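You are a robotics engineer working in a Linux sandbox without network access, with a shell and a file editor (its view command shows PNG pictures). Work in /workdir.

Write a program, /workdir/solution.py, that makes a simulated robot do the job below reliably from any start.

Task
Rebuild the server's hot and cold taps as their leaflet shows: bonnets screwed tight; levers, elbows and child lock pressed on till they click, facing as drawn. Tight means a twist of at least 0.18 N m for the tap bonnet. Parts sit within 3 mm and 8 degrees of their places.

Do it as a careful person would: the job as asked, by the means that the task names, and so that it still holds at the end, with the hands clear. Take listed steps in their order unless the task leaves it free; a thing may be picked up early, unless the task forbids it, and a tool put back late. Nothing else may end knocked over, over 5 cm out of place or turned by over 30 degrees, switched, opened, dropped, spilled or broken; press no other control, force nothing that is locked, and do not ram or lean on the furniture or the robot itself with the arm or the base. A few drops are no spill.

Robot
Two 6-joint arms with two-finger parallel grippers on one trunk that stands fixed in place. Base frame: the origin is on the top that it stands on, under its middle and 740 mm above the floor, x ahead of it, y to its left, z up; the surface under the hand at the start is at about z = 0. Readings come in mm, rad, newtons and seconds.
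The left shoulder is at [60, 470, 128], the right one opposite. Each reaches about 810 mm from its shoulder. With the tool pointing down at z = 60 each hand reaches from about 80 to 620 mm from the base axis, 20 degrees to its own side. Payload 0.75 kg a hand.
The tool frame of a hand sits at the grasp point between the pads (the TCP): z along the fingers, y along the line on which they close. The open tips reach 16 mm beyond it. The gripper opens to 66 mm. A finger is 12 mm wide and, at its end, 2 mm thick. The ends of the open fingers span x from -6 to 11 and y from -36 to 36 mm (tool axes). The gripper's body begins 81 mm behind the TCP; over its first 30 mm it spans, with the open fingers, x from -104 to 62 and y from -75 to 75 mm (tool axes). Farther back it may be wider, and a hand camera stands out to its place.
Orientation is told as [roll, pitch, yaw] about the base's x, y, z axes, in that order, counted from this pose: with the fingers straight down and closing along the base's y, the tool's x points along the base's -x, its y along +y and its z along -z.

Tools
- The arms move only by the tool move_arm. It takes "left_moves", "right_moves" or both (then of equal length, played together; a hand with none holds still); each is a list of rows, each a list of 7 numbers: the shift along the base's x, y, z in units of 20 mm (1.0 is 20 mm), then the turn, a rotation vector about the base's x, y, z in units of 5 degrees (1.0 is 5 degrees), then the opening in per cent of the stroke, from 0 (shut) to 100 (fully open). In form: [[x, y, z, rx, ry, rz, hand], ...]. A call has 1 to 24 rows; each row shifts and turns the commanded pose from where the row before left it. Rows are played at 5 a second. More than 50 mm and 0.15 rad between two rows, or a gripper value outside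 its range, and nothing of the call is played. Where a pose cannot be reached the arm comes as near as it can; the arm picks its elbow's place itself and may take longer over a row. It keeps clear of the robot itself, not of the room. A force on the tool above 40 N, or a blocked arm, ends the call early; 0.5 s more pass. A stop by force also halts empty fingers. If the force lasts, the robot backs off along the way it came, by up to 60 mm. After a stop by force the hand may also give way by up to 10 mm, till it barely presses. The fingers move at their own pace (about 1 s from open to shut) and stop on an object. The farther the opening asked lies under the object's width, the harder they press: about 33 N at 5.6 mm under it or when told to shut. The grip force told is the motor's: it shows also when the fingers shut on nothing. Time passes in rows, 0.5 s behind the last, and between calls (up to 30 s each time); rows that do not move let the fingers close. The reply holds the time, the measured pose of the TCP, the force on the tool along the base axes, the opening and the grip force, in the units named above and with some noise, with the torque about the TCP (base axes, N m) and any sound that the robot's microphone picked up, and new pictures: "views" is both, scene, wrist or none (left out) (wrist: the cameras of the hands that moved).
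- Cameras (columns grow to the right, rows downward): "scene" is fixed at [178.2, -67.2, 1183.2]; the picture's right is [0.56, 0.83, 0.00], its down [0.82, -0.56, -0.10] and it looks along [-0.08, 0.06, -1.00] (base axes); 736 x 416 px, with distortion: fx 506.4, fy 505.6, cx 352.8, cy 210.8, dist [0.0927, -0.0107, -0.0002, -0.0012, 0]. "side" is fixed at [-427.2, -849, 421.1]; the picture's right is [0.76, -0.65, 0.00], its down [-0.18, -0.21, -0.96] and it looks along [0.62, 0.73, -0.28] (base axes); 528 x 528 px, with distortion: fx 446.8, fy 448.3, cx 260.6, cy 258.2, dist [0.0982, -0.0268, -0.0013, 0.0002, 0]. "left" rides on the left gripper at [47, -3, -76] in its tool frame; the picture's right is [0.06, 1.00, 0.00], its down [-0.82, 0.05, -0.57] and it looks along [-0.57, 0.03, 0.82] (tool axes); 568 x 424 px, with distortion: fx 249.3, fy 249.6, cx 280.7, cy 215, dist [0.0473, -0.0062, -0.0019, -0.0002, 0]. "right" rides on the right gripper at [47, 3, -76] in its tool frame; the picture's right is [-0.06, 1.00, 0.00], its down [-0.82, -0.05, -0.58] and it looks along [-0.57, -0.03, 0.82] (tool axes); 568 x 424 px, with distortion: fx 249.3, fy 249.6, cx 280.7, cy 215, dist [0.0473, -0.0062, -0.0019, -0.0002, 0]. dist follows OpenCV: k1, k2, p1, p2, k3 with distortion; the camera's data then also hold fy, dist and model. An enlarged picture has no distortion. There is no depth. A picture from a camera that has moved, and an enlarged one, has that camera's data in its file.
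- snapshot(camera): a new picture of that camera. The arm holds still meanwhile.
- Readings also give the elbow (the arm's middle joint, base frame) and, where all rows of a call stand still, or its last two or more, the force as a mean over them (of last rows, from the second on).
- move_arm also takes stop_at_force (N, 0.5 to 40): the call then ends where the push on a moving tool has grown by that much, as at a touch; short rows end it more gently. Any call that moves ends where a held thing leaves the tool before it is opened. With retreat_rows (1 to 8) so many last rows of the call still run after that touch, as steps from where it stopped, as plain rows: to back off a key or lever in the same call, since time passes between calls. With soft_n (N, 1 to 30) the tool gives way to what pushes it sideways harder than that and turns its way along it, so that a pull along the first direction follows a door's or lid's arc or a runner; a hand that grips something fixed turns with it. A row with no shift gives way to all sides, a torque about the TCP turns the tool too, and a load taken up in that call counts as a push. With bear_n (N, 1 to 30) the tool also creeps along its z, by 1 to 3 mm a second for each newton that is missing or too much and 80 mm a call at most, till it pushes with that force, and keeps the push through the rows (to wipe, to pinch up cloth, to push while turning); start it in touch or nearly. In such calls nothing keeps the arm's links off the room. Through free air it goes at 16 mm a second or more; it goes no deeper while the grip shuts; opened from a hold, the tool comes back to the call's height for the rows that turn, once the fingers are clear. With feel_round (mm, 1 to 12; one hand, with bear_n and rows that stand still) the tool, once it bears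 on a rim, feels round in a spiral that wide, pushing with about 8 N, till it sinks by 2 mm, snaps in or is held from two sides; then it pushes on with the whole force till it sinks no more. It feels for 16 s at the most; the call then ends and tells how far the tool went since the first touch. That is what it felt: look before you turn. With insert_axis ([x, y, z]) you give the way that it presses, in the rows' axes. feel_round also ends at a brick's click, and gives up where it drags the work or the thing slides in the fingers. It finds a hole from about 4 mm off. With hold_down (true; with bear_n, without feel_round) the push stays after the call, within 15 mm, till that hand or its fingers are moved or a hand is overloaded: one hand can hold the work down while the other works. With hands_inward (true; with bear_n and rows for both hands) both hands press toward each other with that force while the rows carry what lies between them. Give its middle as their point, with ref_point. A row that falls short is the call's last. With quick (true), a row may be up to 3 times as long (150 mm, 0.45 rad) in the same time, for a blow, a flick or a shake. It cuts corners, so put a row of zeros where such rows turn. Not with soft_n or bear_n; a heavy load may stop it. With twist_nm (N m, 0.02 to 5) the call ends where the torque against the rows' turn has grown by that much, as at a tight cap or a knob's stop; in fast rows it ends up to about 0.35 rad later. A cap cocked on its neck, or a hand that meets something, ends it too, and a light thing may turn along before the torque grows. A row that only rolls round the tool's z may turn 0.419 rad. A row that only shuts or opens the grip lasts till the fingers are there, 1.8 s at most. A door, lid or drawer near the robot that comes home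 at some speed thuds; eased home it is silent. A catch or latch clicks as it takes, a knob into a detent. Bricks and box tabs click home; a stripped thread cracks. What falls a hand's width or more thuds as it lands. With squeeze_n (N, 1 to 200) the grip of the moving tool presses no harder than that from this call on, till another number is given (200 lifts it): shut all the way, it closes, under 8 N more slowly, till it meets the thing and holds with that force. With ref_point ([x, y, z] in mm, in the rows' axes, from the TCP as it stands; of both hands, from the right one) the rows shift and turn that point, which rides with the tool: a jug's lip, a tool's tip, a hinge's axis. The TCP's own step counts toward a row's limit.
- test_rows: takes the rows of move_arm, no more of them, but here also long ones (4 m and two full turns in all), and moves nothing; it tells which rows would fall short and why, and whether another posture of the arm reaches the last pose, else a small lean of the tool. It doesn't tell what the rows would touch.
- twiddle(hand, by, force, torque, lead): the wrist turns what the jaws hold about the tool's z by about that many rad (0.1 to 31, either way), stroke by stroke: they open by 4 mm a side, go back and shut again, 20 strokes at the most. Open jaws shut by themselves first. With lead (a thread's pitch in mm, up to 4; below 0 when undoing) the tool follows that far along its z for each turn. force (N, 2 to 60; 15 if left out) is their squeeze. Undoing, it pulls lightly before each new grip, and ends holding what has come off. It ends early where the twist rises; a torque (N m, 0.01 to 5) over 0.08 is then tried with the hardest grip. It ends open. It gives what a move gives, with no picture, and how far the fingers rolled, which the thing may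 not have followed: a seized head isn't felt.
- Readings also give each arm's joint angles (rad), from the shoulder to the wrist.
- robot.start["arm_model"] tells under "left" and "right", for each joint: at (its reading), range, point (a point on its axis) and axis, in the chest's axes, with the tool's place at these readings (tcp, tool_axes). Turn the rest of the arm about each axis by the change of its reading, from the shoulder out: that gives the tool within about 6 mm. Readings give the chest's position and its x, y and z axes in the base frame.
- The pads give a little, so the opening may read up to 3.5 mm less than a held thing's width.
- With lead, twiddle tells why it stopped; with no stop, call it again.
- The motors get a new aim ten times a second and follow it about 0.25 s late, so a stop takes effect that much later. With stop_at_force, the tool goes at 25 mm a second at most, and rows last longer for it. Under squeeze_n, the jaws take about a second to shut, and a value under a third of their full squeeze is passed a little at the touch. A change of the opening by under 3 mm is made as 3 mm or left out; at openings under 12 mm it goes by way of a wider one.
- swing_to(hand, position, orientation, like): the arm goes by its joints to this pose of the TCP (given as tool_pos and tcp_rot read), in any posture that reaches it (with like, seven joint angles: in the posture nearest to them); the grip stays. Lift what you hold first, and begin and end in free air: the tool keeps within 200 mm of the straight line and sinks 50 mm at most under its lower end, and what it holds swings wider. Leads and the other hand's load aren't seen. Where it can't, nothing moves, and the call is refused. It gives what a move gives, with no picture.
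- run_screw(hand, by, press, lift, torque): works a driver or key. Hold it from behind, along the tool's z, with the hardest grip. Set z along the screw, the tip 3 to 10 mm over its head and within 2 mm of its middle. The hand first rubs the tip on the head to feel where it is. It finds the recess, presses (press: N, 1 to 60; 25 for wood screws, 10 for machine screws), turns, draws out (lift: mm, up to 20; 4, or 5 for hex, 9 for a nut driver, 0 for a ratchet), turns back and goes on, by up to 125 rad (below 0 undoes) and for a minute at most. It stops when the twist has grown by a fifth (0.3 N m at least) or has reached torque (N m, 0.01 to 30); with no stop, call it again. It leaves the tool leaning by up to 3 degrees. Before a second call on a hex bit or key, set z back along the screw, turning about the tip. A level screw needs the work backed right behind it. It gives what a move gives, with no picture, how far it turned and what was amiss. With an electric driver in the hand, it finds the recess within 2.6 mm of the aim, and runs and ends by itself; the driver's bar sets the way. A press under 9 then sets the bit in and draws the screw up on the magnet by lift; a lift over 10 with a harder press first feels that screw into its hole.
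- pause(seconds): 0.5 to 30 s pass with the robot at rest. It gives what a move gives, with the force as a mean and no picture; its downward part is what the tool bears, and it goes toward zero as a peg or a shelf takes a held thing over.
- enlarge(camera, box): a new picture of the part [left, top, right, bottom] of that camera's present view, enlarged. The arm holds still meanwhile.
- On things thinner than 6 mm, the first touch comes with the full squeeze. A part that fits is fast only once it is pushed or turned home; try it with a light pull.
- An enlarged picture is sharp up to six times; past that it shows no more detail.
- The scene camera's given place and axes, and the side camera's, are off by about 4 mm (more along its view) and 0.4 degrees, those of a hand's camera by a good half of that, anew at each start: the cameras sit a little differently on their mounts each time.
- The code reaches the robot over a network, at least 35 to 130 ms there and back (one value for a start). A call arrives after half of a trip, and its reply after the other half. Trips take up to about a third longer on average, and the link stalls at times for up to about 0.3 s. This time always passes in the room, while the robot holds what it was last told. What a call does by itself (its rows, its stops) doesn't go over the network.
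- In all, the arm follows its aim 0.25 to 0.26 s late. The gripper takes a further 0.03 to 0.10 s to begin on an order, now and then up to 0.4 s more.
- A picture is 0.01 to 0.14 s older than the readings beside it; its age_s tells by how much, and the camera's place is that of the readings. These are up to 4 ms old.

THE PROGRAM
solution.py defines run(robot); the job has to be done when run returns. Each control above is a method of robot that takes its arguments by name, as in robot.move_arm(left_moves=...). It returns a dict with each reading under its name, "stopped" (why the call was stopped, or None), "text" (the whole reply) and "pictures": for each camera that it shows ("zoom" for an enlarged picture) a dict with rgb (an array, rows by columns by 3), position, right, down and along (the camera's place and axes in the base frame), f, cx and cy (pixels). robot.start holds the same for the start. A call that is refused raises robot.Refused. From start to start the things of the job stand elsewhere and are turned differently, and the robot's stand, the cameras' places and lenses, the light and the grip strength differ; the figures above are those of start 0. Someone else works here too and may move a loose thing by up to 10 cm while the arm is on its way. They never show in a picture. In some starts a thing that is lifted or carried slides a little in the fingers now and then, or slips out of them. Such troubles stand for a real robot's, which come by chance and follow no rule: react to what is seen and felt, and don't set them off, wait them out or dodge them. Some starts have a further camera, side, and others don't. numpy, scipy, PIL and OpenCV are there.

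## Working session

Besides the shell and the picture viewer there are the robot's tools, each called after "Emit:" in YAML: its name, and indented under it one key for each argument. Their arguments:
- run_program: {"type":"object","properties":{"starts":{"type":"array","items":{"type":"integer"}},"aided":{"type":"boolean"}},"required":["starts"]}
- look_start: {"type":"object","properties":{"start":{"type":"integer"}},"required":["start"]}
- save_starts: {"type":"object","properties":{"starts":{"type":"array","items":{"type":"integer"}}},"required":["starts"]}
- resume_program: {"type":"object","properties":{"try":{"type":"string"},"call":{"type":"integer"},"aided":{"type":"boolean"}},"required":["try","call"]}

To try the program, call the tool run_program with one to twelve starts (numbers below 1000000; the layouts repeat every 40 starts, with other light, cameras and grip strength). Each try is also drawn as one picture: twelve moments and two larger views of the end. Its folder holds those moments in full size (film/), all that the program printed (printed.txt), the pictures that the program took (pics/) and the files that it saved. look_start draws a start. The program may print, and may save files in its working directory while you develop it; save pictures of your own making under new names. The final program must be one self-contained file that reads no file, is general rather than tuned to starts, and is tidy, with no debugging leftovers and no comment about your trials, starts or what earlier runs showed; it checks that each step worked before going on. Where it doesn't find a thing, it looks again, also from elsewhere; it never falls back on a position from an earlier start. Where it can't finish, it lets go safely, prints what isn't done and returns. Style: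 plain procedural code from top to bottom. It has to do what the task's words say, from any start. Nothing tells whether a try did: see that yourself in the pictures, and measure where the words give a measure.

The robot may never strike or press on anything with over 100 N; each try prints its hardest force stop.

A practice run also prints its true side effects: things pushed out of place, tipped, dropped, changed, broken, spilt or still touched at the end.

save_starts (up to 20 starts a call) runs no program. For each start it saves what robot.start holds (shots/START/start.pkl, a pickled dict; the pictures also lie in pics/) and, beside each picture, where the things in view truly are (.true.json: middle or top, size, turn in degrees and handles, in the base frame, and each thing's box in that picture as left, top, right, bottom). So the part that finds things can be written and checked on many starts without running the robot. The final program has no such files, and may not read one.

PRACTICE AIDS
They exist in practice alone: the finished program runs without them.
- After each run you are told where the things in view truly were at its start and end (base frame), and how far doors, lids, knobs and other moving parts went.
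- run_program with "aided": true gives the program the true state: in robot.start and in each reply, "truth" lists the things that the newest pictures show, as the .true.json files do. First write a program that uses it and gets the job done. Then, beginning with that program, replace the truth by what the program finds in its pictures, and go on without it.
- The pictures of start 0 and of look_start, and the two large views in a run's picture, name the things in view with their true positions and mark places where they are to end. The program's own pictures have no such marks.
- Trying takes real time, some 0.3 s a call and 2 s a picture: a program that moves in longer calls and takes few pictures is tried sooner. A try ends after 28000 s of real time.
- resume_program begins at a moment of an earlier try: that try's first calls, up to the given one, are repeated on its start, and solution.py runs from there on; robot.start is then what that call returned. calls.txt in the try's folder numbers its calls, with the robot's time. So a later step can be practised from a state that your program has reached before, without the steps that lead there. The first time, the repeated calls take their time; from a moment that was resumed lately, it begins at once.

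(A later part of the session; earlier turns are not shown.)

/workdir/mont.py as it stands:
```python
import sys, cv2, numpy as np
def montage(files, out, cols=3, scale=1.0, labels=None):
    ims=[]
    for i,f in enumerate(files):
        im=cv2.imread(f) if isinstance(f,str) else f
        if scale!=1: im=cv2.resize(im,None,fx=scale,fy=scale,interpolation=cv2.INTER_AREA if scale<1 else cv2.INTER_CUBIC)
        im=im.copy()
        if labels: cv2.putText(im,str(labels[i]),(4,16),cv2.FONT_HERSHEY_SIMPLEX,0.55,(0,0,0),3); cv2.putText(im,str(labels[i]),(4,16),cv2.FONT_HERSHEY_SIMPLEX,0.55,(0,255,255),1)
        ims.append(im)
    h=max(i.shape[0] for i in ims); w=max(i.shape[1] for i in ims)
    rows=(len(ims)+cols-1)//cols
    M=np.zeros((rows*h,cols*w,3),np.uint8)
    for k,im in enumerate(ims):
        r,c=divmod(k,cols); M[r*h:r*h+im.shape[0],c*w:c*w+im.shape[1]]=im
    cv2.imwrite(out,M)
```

View /workdir/tmp/a.png

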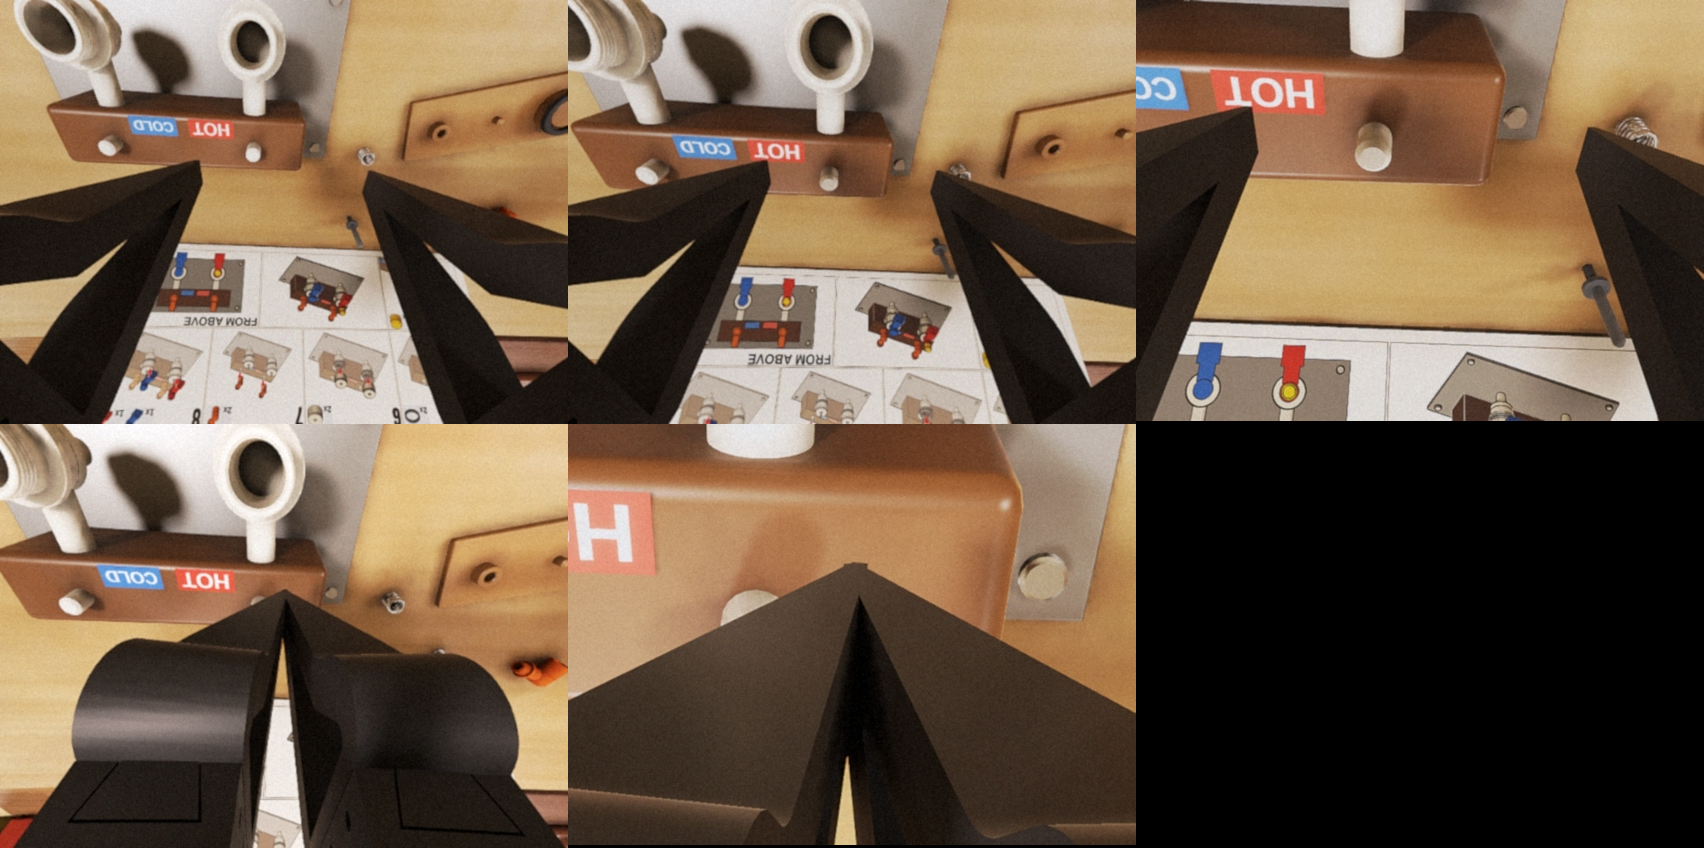

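```bash
cd /workdir; cat > kin.py <<'E'
import numpy as np
from scipy.spatial.transform import Rotation as Ro
np.set_printoptions(precision=2,suppress=True,linewidth=200)
R0=np.diag([-1.,1.,-1.])
JI=[0,1,3,4,5,6]
def rotv(v): return Ro.from_rotvec(v).as_matrix()
def vrot(R): return Ro.from_matrix(R).as_rotvec()
def rpy2R(r): return Ro.from_euler('xyz',r).as_matrix()@R0
def R2rpy(R): return Ro.from_matrix(R@R0.T).as_euler('xyz')
def mk(R,p):
    T=np.eye(4); T[:3,:3]=R; T[:3,3]=p; return T
def inv(T): return mk(T[:3,:3].T,-T[:3,:3].T@T[:3,3])
def pose(r,h): return mk(rpy2R(r[h+'_tcp_rot']),r[h+'_tool_pos'])
def joints(r,h): return np.array(r[h+'_joint angles'])[JI]
def campose(p):
    U,_,V=np.linalg.svd(np.array([p['right'],p['down'],p['along']]).T)
    return mk(U@V,p['position'])
class Arm:
    def __init__(s,start,h):
        m=start['arm_model'][h]; c=np.array([0,0,128.])
        s.at=np.array(m['at'])[JI]; s.pt=np.array(m['point'])[JI]+c; s.ax=np.array(m['axis'])[JI]
        s.ax/=np.linalg.norm(s.ax,axis=1)[:,None]
        U,_,V=np.linalg.svd(np.array(m['tool_axes']).T)
        s.T0=mk(U@V,np.array(m['tcp'])+c); s.rng=np.array(m['range'])[JI]
    def fk(s,q,jac=False):
        T=np.eye(4); A=[];P=[]
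        for j in range(6):
            A.append(T[:3,:3]@s.ax[j]); P.append(T[:3,:3]@s.pt[j]+T[:3,3])
            R=rotv(s.ax[j]*(q[j]-s.at[j])); T=T@mk(R,s.pt[j]-R@s.pt[j])
        T=T@s.T0
        if not jac: return T
        A=np.array(A);P=np.array(P)
        return T,np.vstack([np.cross(A,T[:3,3]-P).T,A.T]),A,P
    def ik(s,T,q):
        q=np.array(q,float)
        for i in range(50):
            F,J,_,_=s.fk(q,True)
            e=np.r_[T[:3,3]-F[:3,3],vrot(T[:3,:3]@F[:3,:3].T)]
            W=np.array([1,1,1,200,200,200.])
            if np.abs(e*W).max()<1e-3: break
            Jw=J*W[:,None]
            d=np.linalg.solve(Jw.T@Jw+1e-1*np.eye(6),Jw.T@(e*W))
            q+=d*min(1,0.3/np.abs(d).max())
        return q
E
python3 -c "
from kin import *
import pickle
s=pickle.load(open('shots/0/start.pkl','rb'))
L=pickle.load(open('runs/004_start0/log.pkl','rb'))
a=Arm(s,'left'); print(a.T0, pose(s,'left'))
for r in L[3::6]:
    T=a.fk(joints(r,'left')); P=pose(r,'left')
    print(T[:3,3]-P[:3,3],np.degrees(vrot(T[:3,:3]@P[:3,:3].T)), joints(r,'left')*1000)
for h in ['left','right']:
  a=Arm(s,h); T,J,A,P=a.fk(np.zeros(6),True); print(T,A,P)
  for i in [0,1,2,3]:
    s2=pickle.load(open(f'shots/{i}/start.pkl','rb'))
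    print((inv(pose(s2,h))@campose(s2['pictures'][h]))[:3].ravel()*[100,100,100,1,100,100,100,1,100,100,100,1])
"
```

```text
[[ -1.    -0.    -0.01 273.4 ]
 [ -0.     1.     0.   408.  ]
 [  0.01   0.    -1.   290.  ]
 [  0.     0.     0.     1.  ]] [[ -1.     0.    -0.01 273.5 ]
 [  0.     1.     0.   408.  ]
 [  0.01   0.    -1.   290.1 ]
 [  0.     0.     0.     1.  ]]
[-0.18 -0.08  0.05] [-0.02  0.02 -0.01] [ 986. -152. 1747.   -2. 1564.  988.]
[ 0.1   0.1  -0.05] [0.01 0.03 0.03] [1136.  187. 1538.   -3. 1433. 1138.]
[ 0.11 -0.14  0.13] [-0.14 -0.02  0.03] [1127.  192. 1525.   -3. 1436. 1127.]
[ 0.28 -0.25 -0.55] [-0.    0.1   0.03] [1136.  194. 1531.   -3. 1436. 1138.]
[ 0.18 -0.12  0.08] [-0.    0.    0.03] [1134.  192. 1546.   -3. 1433. 1136.]
[-0.12 -0.2  -0.02] [-0.07  0.01  0.09] [1136.  192. 1532.   -3. 1438. 1138.]
[-0.26 -0.15  0.24] [-0.07  0.01  0.03] [1136.  192. 1518.   -3. 1452. 1138.]
[ 0.02  0.35 -0.63] [0.16 0.04 0.  ] [1136.  222. 1653.   -3. 1276. 1138.]
[[  1.     0.    -0.   119.55]
 [ -0.     1.    -0.   469.94]
 [  0.     0.     1.   927.81]
 [  0.     0.     0.     1.  ]] [[ 0.  0. -1.]
 [-0.  1.  0.]
 [-0.  1. -0.]
 [-0.  0. -1.]
 [ 0.  1.  0.]
 [-0.  0. -1.]] [[ 60.   470.    80.  ]
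 [ 60.   470.   128.  ]
 [119.61 470.   427.98]
 [119.59 470.04 627.98]
 [119.57 470.01 728.  ]
 [119.67 469.99 832.8 ]]
[  5.94 -81.71 -57.34  47.04  99.82   4.87   3.39  -2.19   0.02 -57.44  81.85 -76.28]
[  5.81 -81.65 -57.44  47.83  99.83   4.62   3.53  -2.49  -0.23 -57.55  81.78 -75.99]
[  5.96 -81.55 -57.57  47.83  99.82   4.85   3.46  -2.83  -0.03 -57.68  81.69 -76.21]
[  6.09 -81.65 -57.41  47.79  99.81   5.01   3.46  -2.49   0.05 -57.51  81.8  -76.68]
[[   1.     -0.     -0.    119.52]
 [   0.      1.      0.   -469.97]
 [   0.     -0.      1.    927.81]
 [   0.      0.      0.      1.  ]] [[ 0.  0.  1.]
 [-0.  1.  0.]
 [-0.  1. -0.]
 [-0.  0.  1.]
 [-0.  1. -0.]
 [-0.  0.  1.]] [[  60.   -470.     80.  ]
 [  60.   -470.    128.  ]
 [ 119.54 -470.01  428.06]
 [ 119.51 -469.95  628.08]
 [ 119.55 -469.97  728.09]
 [ 119.53 -469.97  832.8 ]]
[ -6.05 -81.63 -57.45  47.34  99.82  -4.98  -3.43   2.24  -0.06 -57.55  81.78 -76.28]
[ -6.02 -81.67 -57.39  46.98  99.82  -5.04  -3.3    2.26  -0.2  -57.48  81.83 -76.3 ]
[ -5.92 -81.59 -57.52  46.48  99.82  -4.88  -3.35   2.37  -0.07 -57.61  81.74 -76.09]
[ -6.   -81.59 -57.5   46.53  99.82  -4.91  -3.44   2.31  -0.01 -57.6   81.74 -76.3 ]
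```

```bash
cd /workdir; cat > dev.py <<'E'
import numpy as np, pickle, cv2, time, json
from kin import *
class Dev:
    def __init__(s,robot,cmd=None):
        s.robot=robot; s.r=robot.start; s.log=[]; s.out=open('out.txt','w')
        s.cmd={h:pose(s.r,h) for h in ('left','right')} if cmd is None else cmd
        s.arm={h:Arm(robot.start,h) for h in s.cmd}
        s.g={h:100 for h in s.cmd}
        s.truth=robot.start.get('truth')
        s.base={h:robot.start['pictures'][h] for h in s.cmd}
        s.X={h:inv(pose(s.r,h))@campose(s.base[h]) for h in s.cmd}
    def p(s,*a): print(*a,file=s.out,flush=True)
    def rec(s,r,tag):
        if 'time' in r: s.r=r
        if r.get('truth'): s.truth=r['truth']
        e=dict(s.r); e['pictures']=r.get('pictures',{}); e['tag']=tag; e['cmd']={h:T.copy() for h,T in s.cmd.items()}; e['truth']=r.get('truth'); e['g']=dict(s.g)
        s.log.append(e); return r
    def save(s): pickle.dump(s.log,open('log.pkl','wb'))
    def rows(s,h,Ts,g=None):
        rows=[]; C=s.cmd[h]
        if g is not None: s.g[h]=g
        for T in Ts:
            rows.append(list((T[:3,3]-C[:3,3])/20)+list(np.degrees(vrot(T[:3,:3]@C[:3,:3].T))/5)+[s.g[h]]); C=T
        return [[float(v) for v in r] for r in rows]
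    def play(s,h,Ts,g=None,tag='',**kw):
        for i in range(0,len(Ts),24):
            rows=s.rows(h,Ts[i:i+24],g)
            r=s.robot.move_arm(**{h+'_moves':rows},**kw); s.cmd[h]=Ts[i:i+24][-1].copy()
            s.rec(r,tag)
            if r['stopped']: s.p('STOPPED',tag,r['stopped']); s.cmd[h]=pose(r,h); break
        return r
    def line(s,A,B,step=40,ang=8):
        d=B[:3,3]-A[:3,3]; v=vrot(B[:3,:3]@A[:3,:3].T)
        n=int(max(1,np.ceil(np.linalg.norm(d)/step),np.ceil(np.degrees(np.linalg.norm(v))/ang)))
        return [mk(rotv(v*k/n)@A[:3,:3],A[:3,3]+d*k/n) for k in range(1,n+1)]
    def go(s,h,T,g=None,step=40,hold=0,tag='',**kw):
        return s.play(h,s.line(s.cmd[h],T,step)+[T]*hold,g,tag,**kw)
    def via(s,h,T,z=200,g=None,hold=0,tag='',**kw):
        A=s.cmd[h].copy(); A[2,3]=max(z,A[2,3]); B=T.copy(); B[2,3]=max(z,B[2,3])
        return s.play(h,s.line(s.cmd[h],A)+s.line(A,B)+s.line(B,T)+[T]*hold,g,tag,**kw)
    def snap(s,c,tag=''): return s.rec(s.robot.snapshot(camera=c),tag)
    def zoom(s,c,box,tag=''): return s.rec(s.robot.enlarge(camera=c,box=[int(round(v)) for v in box]),tag)
    def zoom_at(s,c,P,k,tag=''):
        if c in s.cmd: b=s.base[c]; C=pose(s.r,c)@s.X[c]
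        else: b=s.robot.start['pictures'][c]; C=campose(b)
        p=(inv(C)@np.r_[P,1])[:3]; H,W=b['rgb'].shape[:2]
        u=cv2.projectPoints(p[None],np.zeros(3),np.zeros(3),np.array([[b['f'],0,b['cx']],[0,b['fy'],b['cy']],[0,0,1]]),np.array(b['dist']))[0].ravel()
        w,hh=W/k,H/k; x=np.clip(u[0]-w/2,0,W-w); y=np.clip(u[1]-hh/2,0,H-hh)
        return s.zoom(c,[x,y,x+w,y+hh],tag)
    def things(s,name): return [t for t in s.truth if name in t['name']]
def tool(p,yaw=0,pitch=0,roll=0):
    return mk(rotv([0,0,np.radians(yaw)])@rotv([0,np.radians(pitch),0])@rotv([np.radians(roll),0,0])@R0,np.array(p,float))
E
cat > solution.py <<'E'
import sys; sys.path.insert(0,'/workdir')
from dev import *
def run(robot):
    D=Dev(robot)
    tr=robot.start['truth']
    def at(name,i=0): return np.array([t for t in tr if name in t['name']][i]['centre'])
    for n,i in [('cup',1),('stem',1),('bonnet',1),('red',0),('elbow',1),('child',0),('ring',0),('spring',0),('elbow',0),('blue',0)]:
        D.zoom_at('side',at(n,i),6,'side '+n)
    D.zoom_at('side',[230,-10,50],6,'side fix'); D.zoom_at('side',[230,100,50],6,'side fix')
    D.zoom_at('scene',[230,50,50],4,'scene fix')
    try:
        for h,n,i,yaws in [('left','stem',0,[0,-60]),('left','spring',0,[0,-60]),('left','elbow',0,[0,-70,70]),('left','ring',0,[0,-60]),('left','blue',0,[-60,-120,-10]),('left','cup',0,[-60,-100]),('left','child',0,[-60,-100]),
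                       ('right','red',0,[40,90,140]),('right','bonnet',1,[20,80]),('right','elbow',1,[20,80,140])]:
            if h=='right' and n=='red': D.via('left',tool([300,400,200]))
            P=at(n,i)
            for k,y in enumerate(yaws):
                T=tool(P*[1,1,0]+[0,0,max(45,2*P[2]+15)],y); T[:3,3]-=T[:3,0]*-12
                if k==0: D.via(h,T,180,hold=2)
                else: D.go(h,T,hold=2)
                D.snap(h,n); D.zoom_at(h,P,3,n)
        D.via('right',tool([300,-400,200]))
        for h,views in [('left',[([160,90,130],0,0,0),([190,60,150],-40,0,0),([200,120,130],-90,0,0),([170,50,200],0,0,0),([170,60,130],-60,-25,0),([170,120,100],-80,-40,0),([170,60,130],30,0,-20),([300,400,200],0,0,0)]),
                        ('right',[([160,0,130],0,0,0),([190,20,150],40,0,0),([200,-30,130],90,0,0),([170,20,200],0,0,0),([170,20,130],60,-25,0),([190,-60,100],85,-40,0)])]:
            for k,(p,y,pi,ro) in enumerate(views):
                T=tool(p,y,pi,ro)
                if k==0 or p[0]==300: D.via(h,T,180,hold=2)
                else: D.go(h,T,hold=2)
                D.snap(h,'fix'); D.zoom_at(h,[220,50,70],1.6,'fix')
    finally: D.save()
E
```

```text
(no output)
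```

Emit:
run_program:
  starts: [0]
  aided: true

```text
start 0: the program ran to its end; ended at 132 s after 130 calls; force stops 0; side effects: none; picture: runs/005_start0/film.png
truly, at the start (base frame, mm): valve cup middle [96.0, 118.0, 10.0], turned -171.0 degrees; valve stem middle [361.0, 198.0, 26.0], turned 149.0 degrees; valve spring middle [339.0, 261.0, 8.0], turned 134.0 degrees; sealing ring middle [232.0, 350.0, 21.0], turned -78.0 degrees; valve cup middle [100.0, -5.0, 10.0], turned 144.0 degrees; valve stem middle [191.0, -127.0, 26.0], turned -122.0 degrees; valve spring middle [279.0, 195.0, 8.0], turned -139.0 degrees; sealing ring middle [286.0, -285.0, 21.0], turned -69.0 degrees; tap bonnet middle [28.0, 94.0, 12.0], turned 93.0 degrees; red tap lever middle [6.0, -300.0, 13.0], turned -27.0 degrees; inlet elbow middle [350.0, 362.0, 8.0], turned -113.0 degrees; tap bonnet middle [121.0, -113.0, 12.0], turned -75.0 degrees; blue tap lever middle [45.0, 306.0, 10.0], turned -4.0 degrees; inlet elbow middle [22.0, -90.0, 8.0], turned 131.0 degrees; child lock button middle [121.0, 62.0, 7.0], turned 55.0 degrees; tap parts block middle [242.0, 303.0, 10.0], turned -78.0 degrees
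truly, at the end (base frame, mm): valve cup middle [96.0, 118.0, 10.0], turned -171.0 degrees; valve stem middle [361.0, 198.0, 26.0], turned 149.0 degrees; valve spring middle [339.0, 261.0, 8.0], turned 134.0 degrees; sealing ring middle [232.0, 350.0, 21.0], turned -78.0 degrees; valve cup middle [100.0, -5.0, 10.0], turned 144.0 degrees; valve stem middle [191.0, -127.0, 26.0], turned -122.0 degrees; valve spring middle [279.0, 195.0, 8.0], turned -139.0 degrees; sealing ring middle [286.0, -285.0, 21.0], turned -69.0 degrees; tap bonnet middle [28.0, 94.0, 12.0], turned 93.0 degrees; red tap lever middle [6.0, -300.0, 13.0], turned -27.0 degrees; inlet elbow middle [350.0, 362.0, 8.0], turned -113.0 degrees; tap bonnet middle [121.0, -113.0, 12.0], turned -75.0 degrees; blue tap lever middle [57.0, 241.0, 10.0], turned -4.0 degrees; inlet elbow middle [22.0, -90.0, 8.0], turned 131.0 degrees; child lock button middle [121.0, 62.0, 7.0], turned 55.0 degrees; tap parts block middle [269.0, -240.0, 10.0], turned -69.0 degrees
```

```bash
cd /workdir; d=$(ls -d runs/* | tail -1); cat $d/out.txt; cat > lg.py <<'E'
import pickle,glob,cv2,numpy as np
from mont import montage
def last(k=-1): return sorted(glob.glob('/workdir/runs/*'),key=lambda s:int(s.split('/')[-1].split('_')[0]))[k]
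def load(d=None): return pickle.load(open((d or last())+'/log.pkl','rb'))
def pics(L,f=lambda t,c:True):
    return [(i,e['tag'],c,p) for i,e in enumerate(L) for c,p in e['pictures'].items() if f(e['tag'],c)]
def show(P,out='tmp/a.png',cols=3,scale=1):
    montage([np.ascontiguousarray(p['rgb'][:,:,::-1]) for i,t,c,p in P],out,cols,scale,[f'{i} {t}' for i,t,c,p in P])
E
python3 -c "
from lg import *
L=load()
show(pics(L,lambda t,c:t.startswith('side')),'tmp/a.png',4,0.85)
P=pics(L,lambda t,c:c=='zoom' and not t.startswith('s') and t!='fix' or (c=='zoom' and t in ('stem','spring')))
show(P[:12],'tmp/b.png',4,0.85);show(P[12:],'tmp/c.png',4,0.85)
"
```

```text
(no output)
```

View /workdir/tmp/a.png

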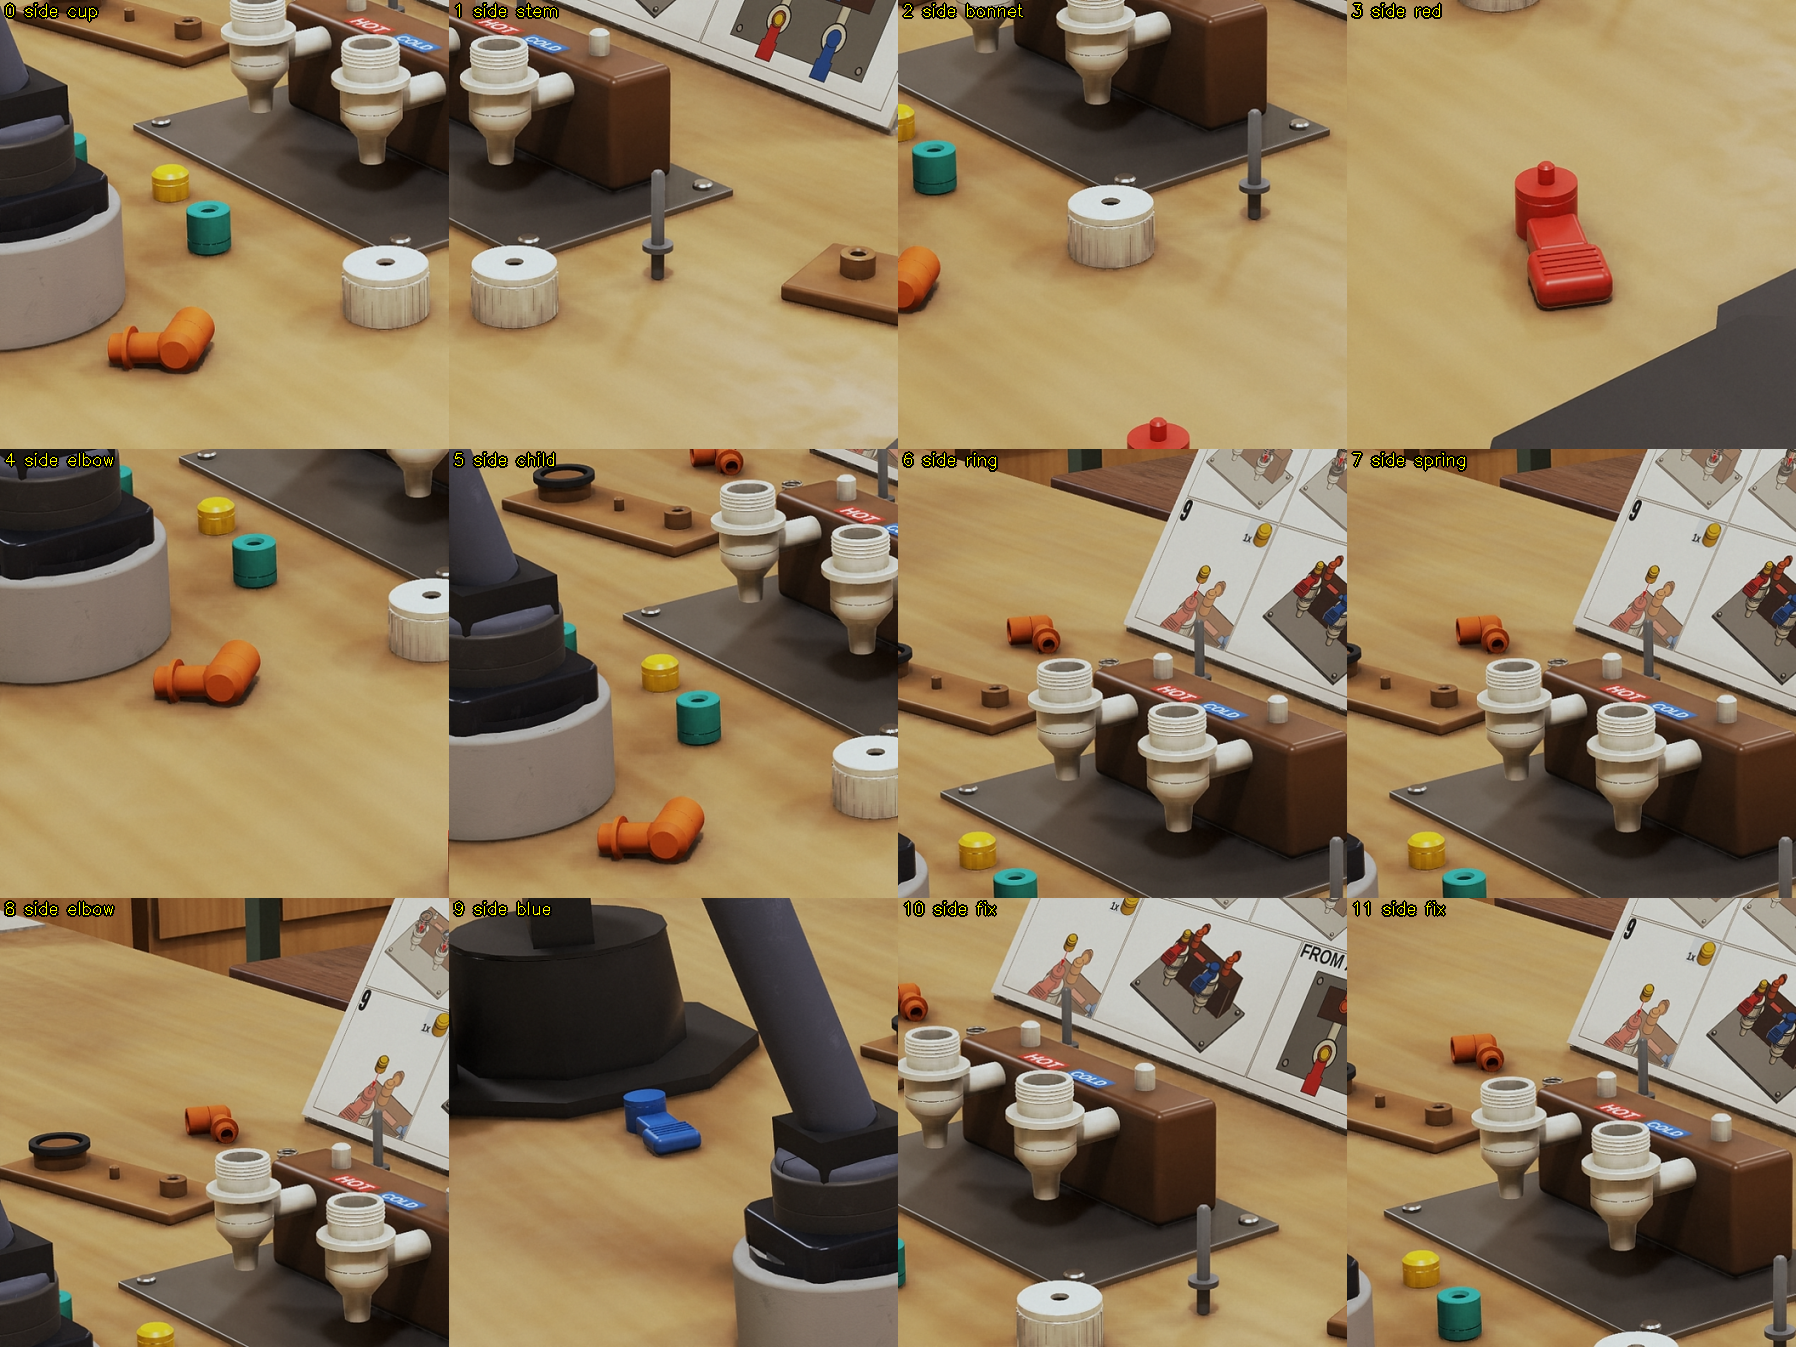

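View /workdir/tmp/b.png

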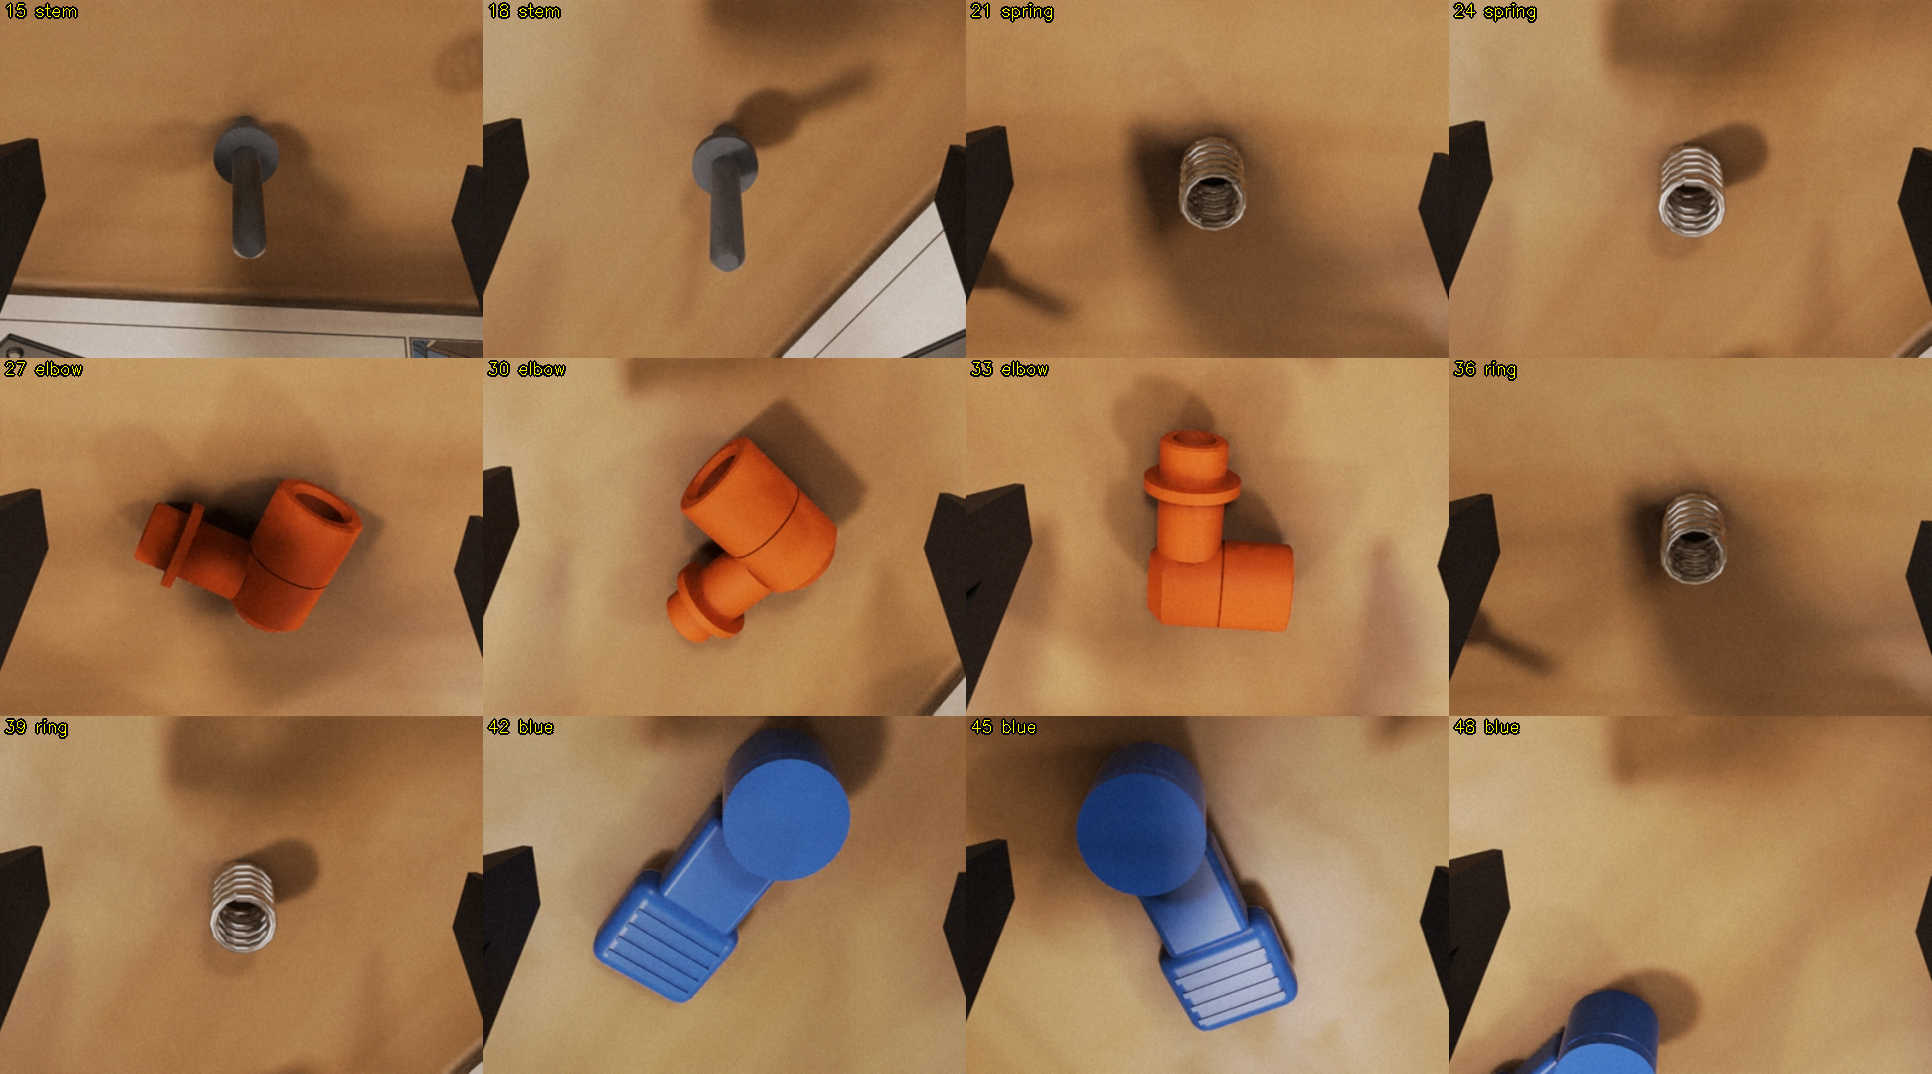

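View /workdir/tmp/c.png

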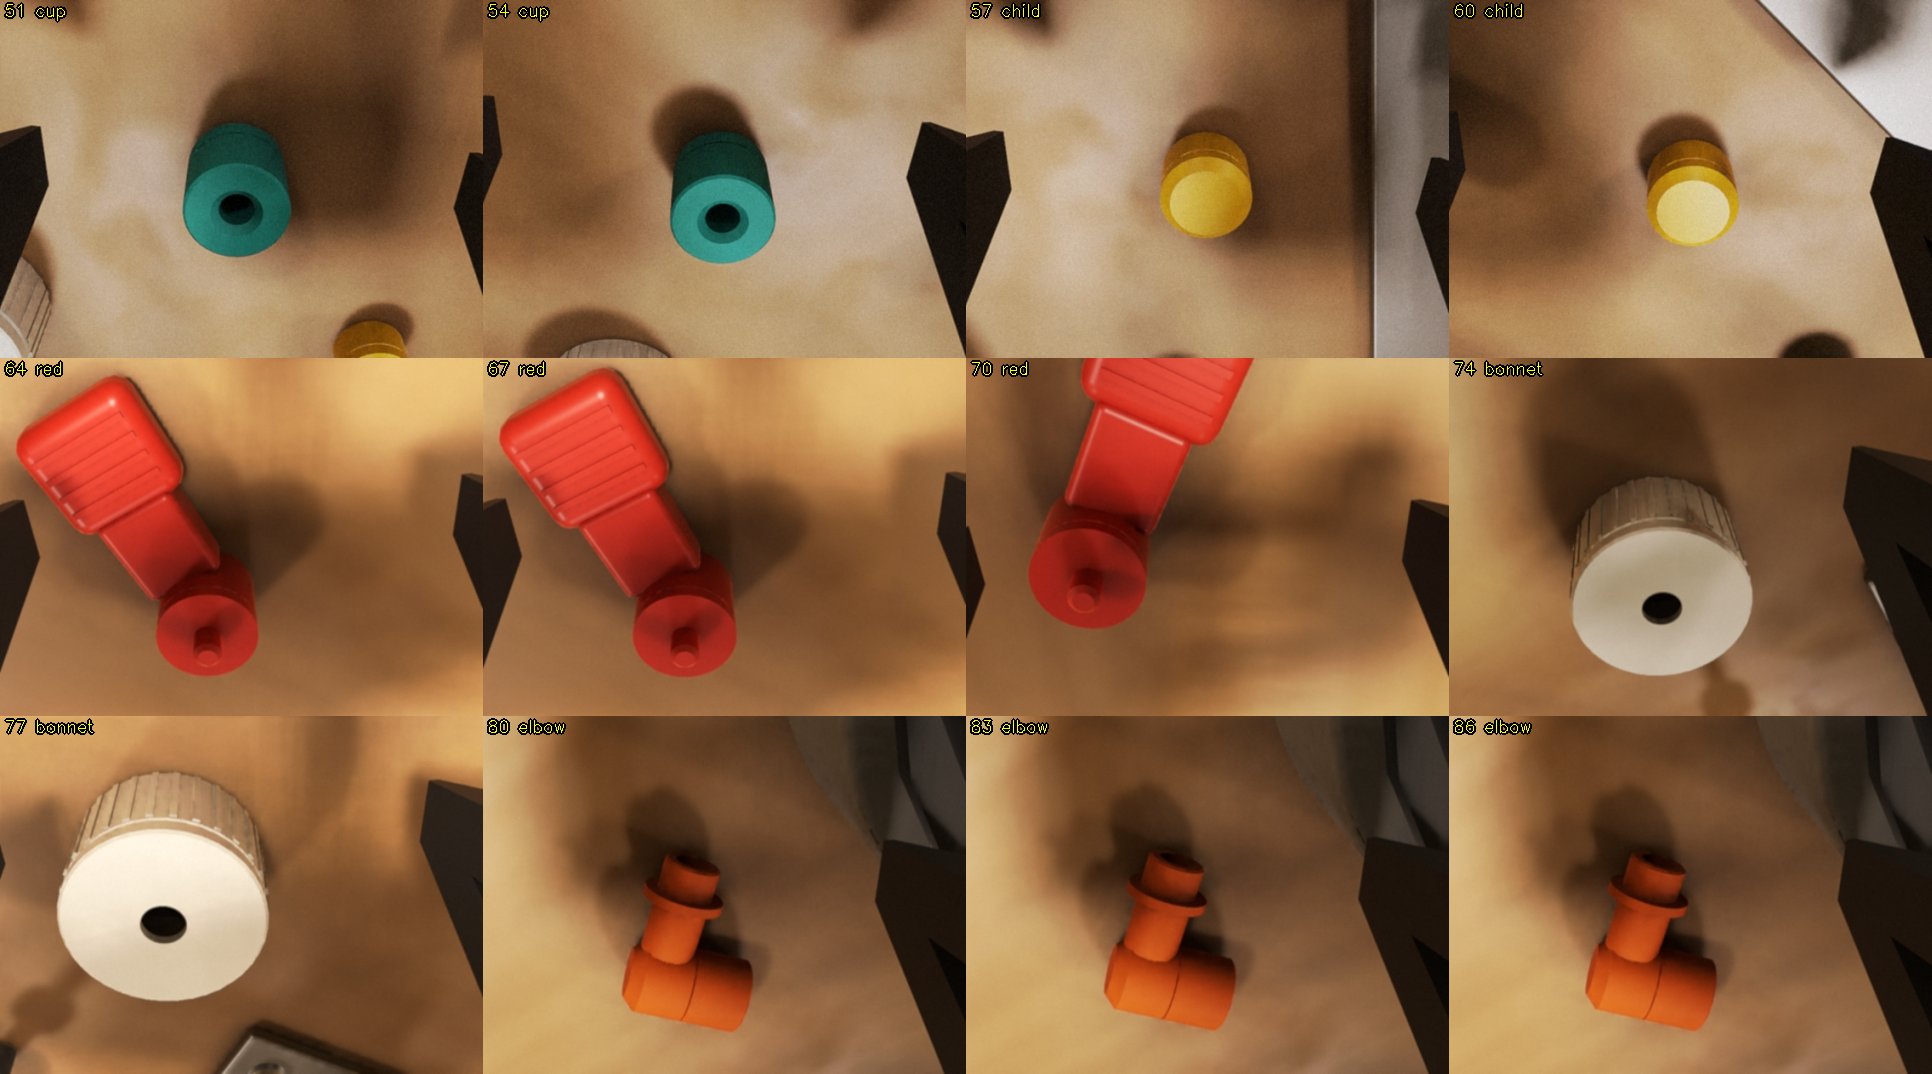

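```bash
cd /workdir; python3 -c "
from lg import *
from kin import *
L=load()
for i,e in enumerate(L):
    ex=[l for l in e['text'].split('\n') if not l.startswith(('left','right','chest','time'))]
    if not e['pictures']:
        h='left' if i<61 or 88<=i<112 else 'right'
        P=pose(e,h); C=e['cmd'][h]
        if ex or i in (62,65,68,78,81,84): print(i,e['tag'],C[:3,3],P[:3,3]-C[:3,3],np.degrees(R2rpy(C[:3,:3])),np.degrees(e[h+'_tcp_rot']),joints(e,h),ex,e['stopped'])
print(L[65]['text'])
P=pics(L,lambda t,c:c!='zoom' and t=='fix'); show(P[:12],'tmp/b.png',4,0.85)
"
```

```text
62  [  -3.19 -307.71   45.  ] [-1.61  2.51  7.8 ] [ 0.  0. 40.] [ 0.23 -0.92 39.94] [ 1.96 -0.42  2.61 -0.02  0.95  1.27] [] None
65  [   6. -312.   45.] [-10.3   6.4   6.6] [ 0.  0. 90.] [ 0.23 -0.92 43.03] [ 1.96 -0.42  2.62 -0.02  0.94  1.22] [] None
68  [  15.19 -307.71   45.  ] [-8.09  3.81  4.3 ] [  0.   0. 140.] [-0.29 -0.4  92.88] [ 1.89 -0.42  2.62 -0.01  0.94  0.27] [] None
78  [ 10.72 -94.1   45.  ] [-7.82  2.6  14.2 ] [ 0.  0. 20.] [ -0.17  -0.92 -27.1 ] [ 1.73  0.22  1.87 -0.01  1.06  2.2 ] [] None
81  [  19.92 -101.82   45.  ] [-16.72  10.02  12.7 ] [ 0.  0. 80.] [ -0.23  -0.97 -26.59] [ 1.73  0.23  1.87 -0.01  1.06  2.2 ] [] None
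84  [ 31.19 -97.71  45.  ] [-27.99   5.61  12.5 ] [  0.   0. 140.] [ -0.29  -1.09 -26.41] [ 1.73  0.23  1.87 -0.01  1.06  2.19] [] None
time: 68.5
left_tool_pos: [304.1, 400.1, 200.5]
left_tcp_rot: [-0.007, 0.002, -0.712]
left_ft_force: [-4.0, 0.7, -1.3]
left_torque: [-0.04, 0.05, 0.01]
left_width: 65.9
left_gripper_force: 0.0
left_joint angles: [0.274, -0.339, 0.0, 2.012, 0.005, 1.475, -0.438]
left_elbow: [18.1, 482.1, 430.9]
right_tool_pos: [-4.3, -305.6, 51.6]
right_tcp_rot: [0.004, -0.016, 0.751]
right_ft_force: [-1.6, 1.0, 5.0]
right_torque: [-0.24, -0.11, -0.03]
right_width: 65.9
right_gripper_force: 0.0
right_joint angles: [1.96, -0.424, 0.0, 2.616, -0.016, 0.942, 1.218]
right_elbow: [86.0, -534.0, 425.9]
right hand out of reach, approached as far as the arm can: row 1 (row 1: the arm would meet the robot's body; short by 1.0 mm and 0.07 rad)
right joints allow a turn about the tool's z of: [0.524, -2.269]
chest position: [0.1, 0.0, 128.0]
chest axes: [[1.0, 0.0, 0.0], [0.0, 1.0, 0.0], [0.0, 0.0, 1.0]]
```

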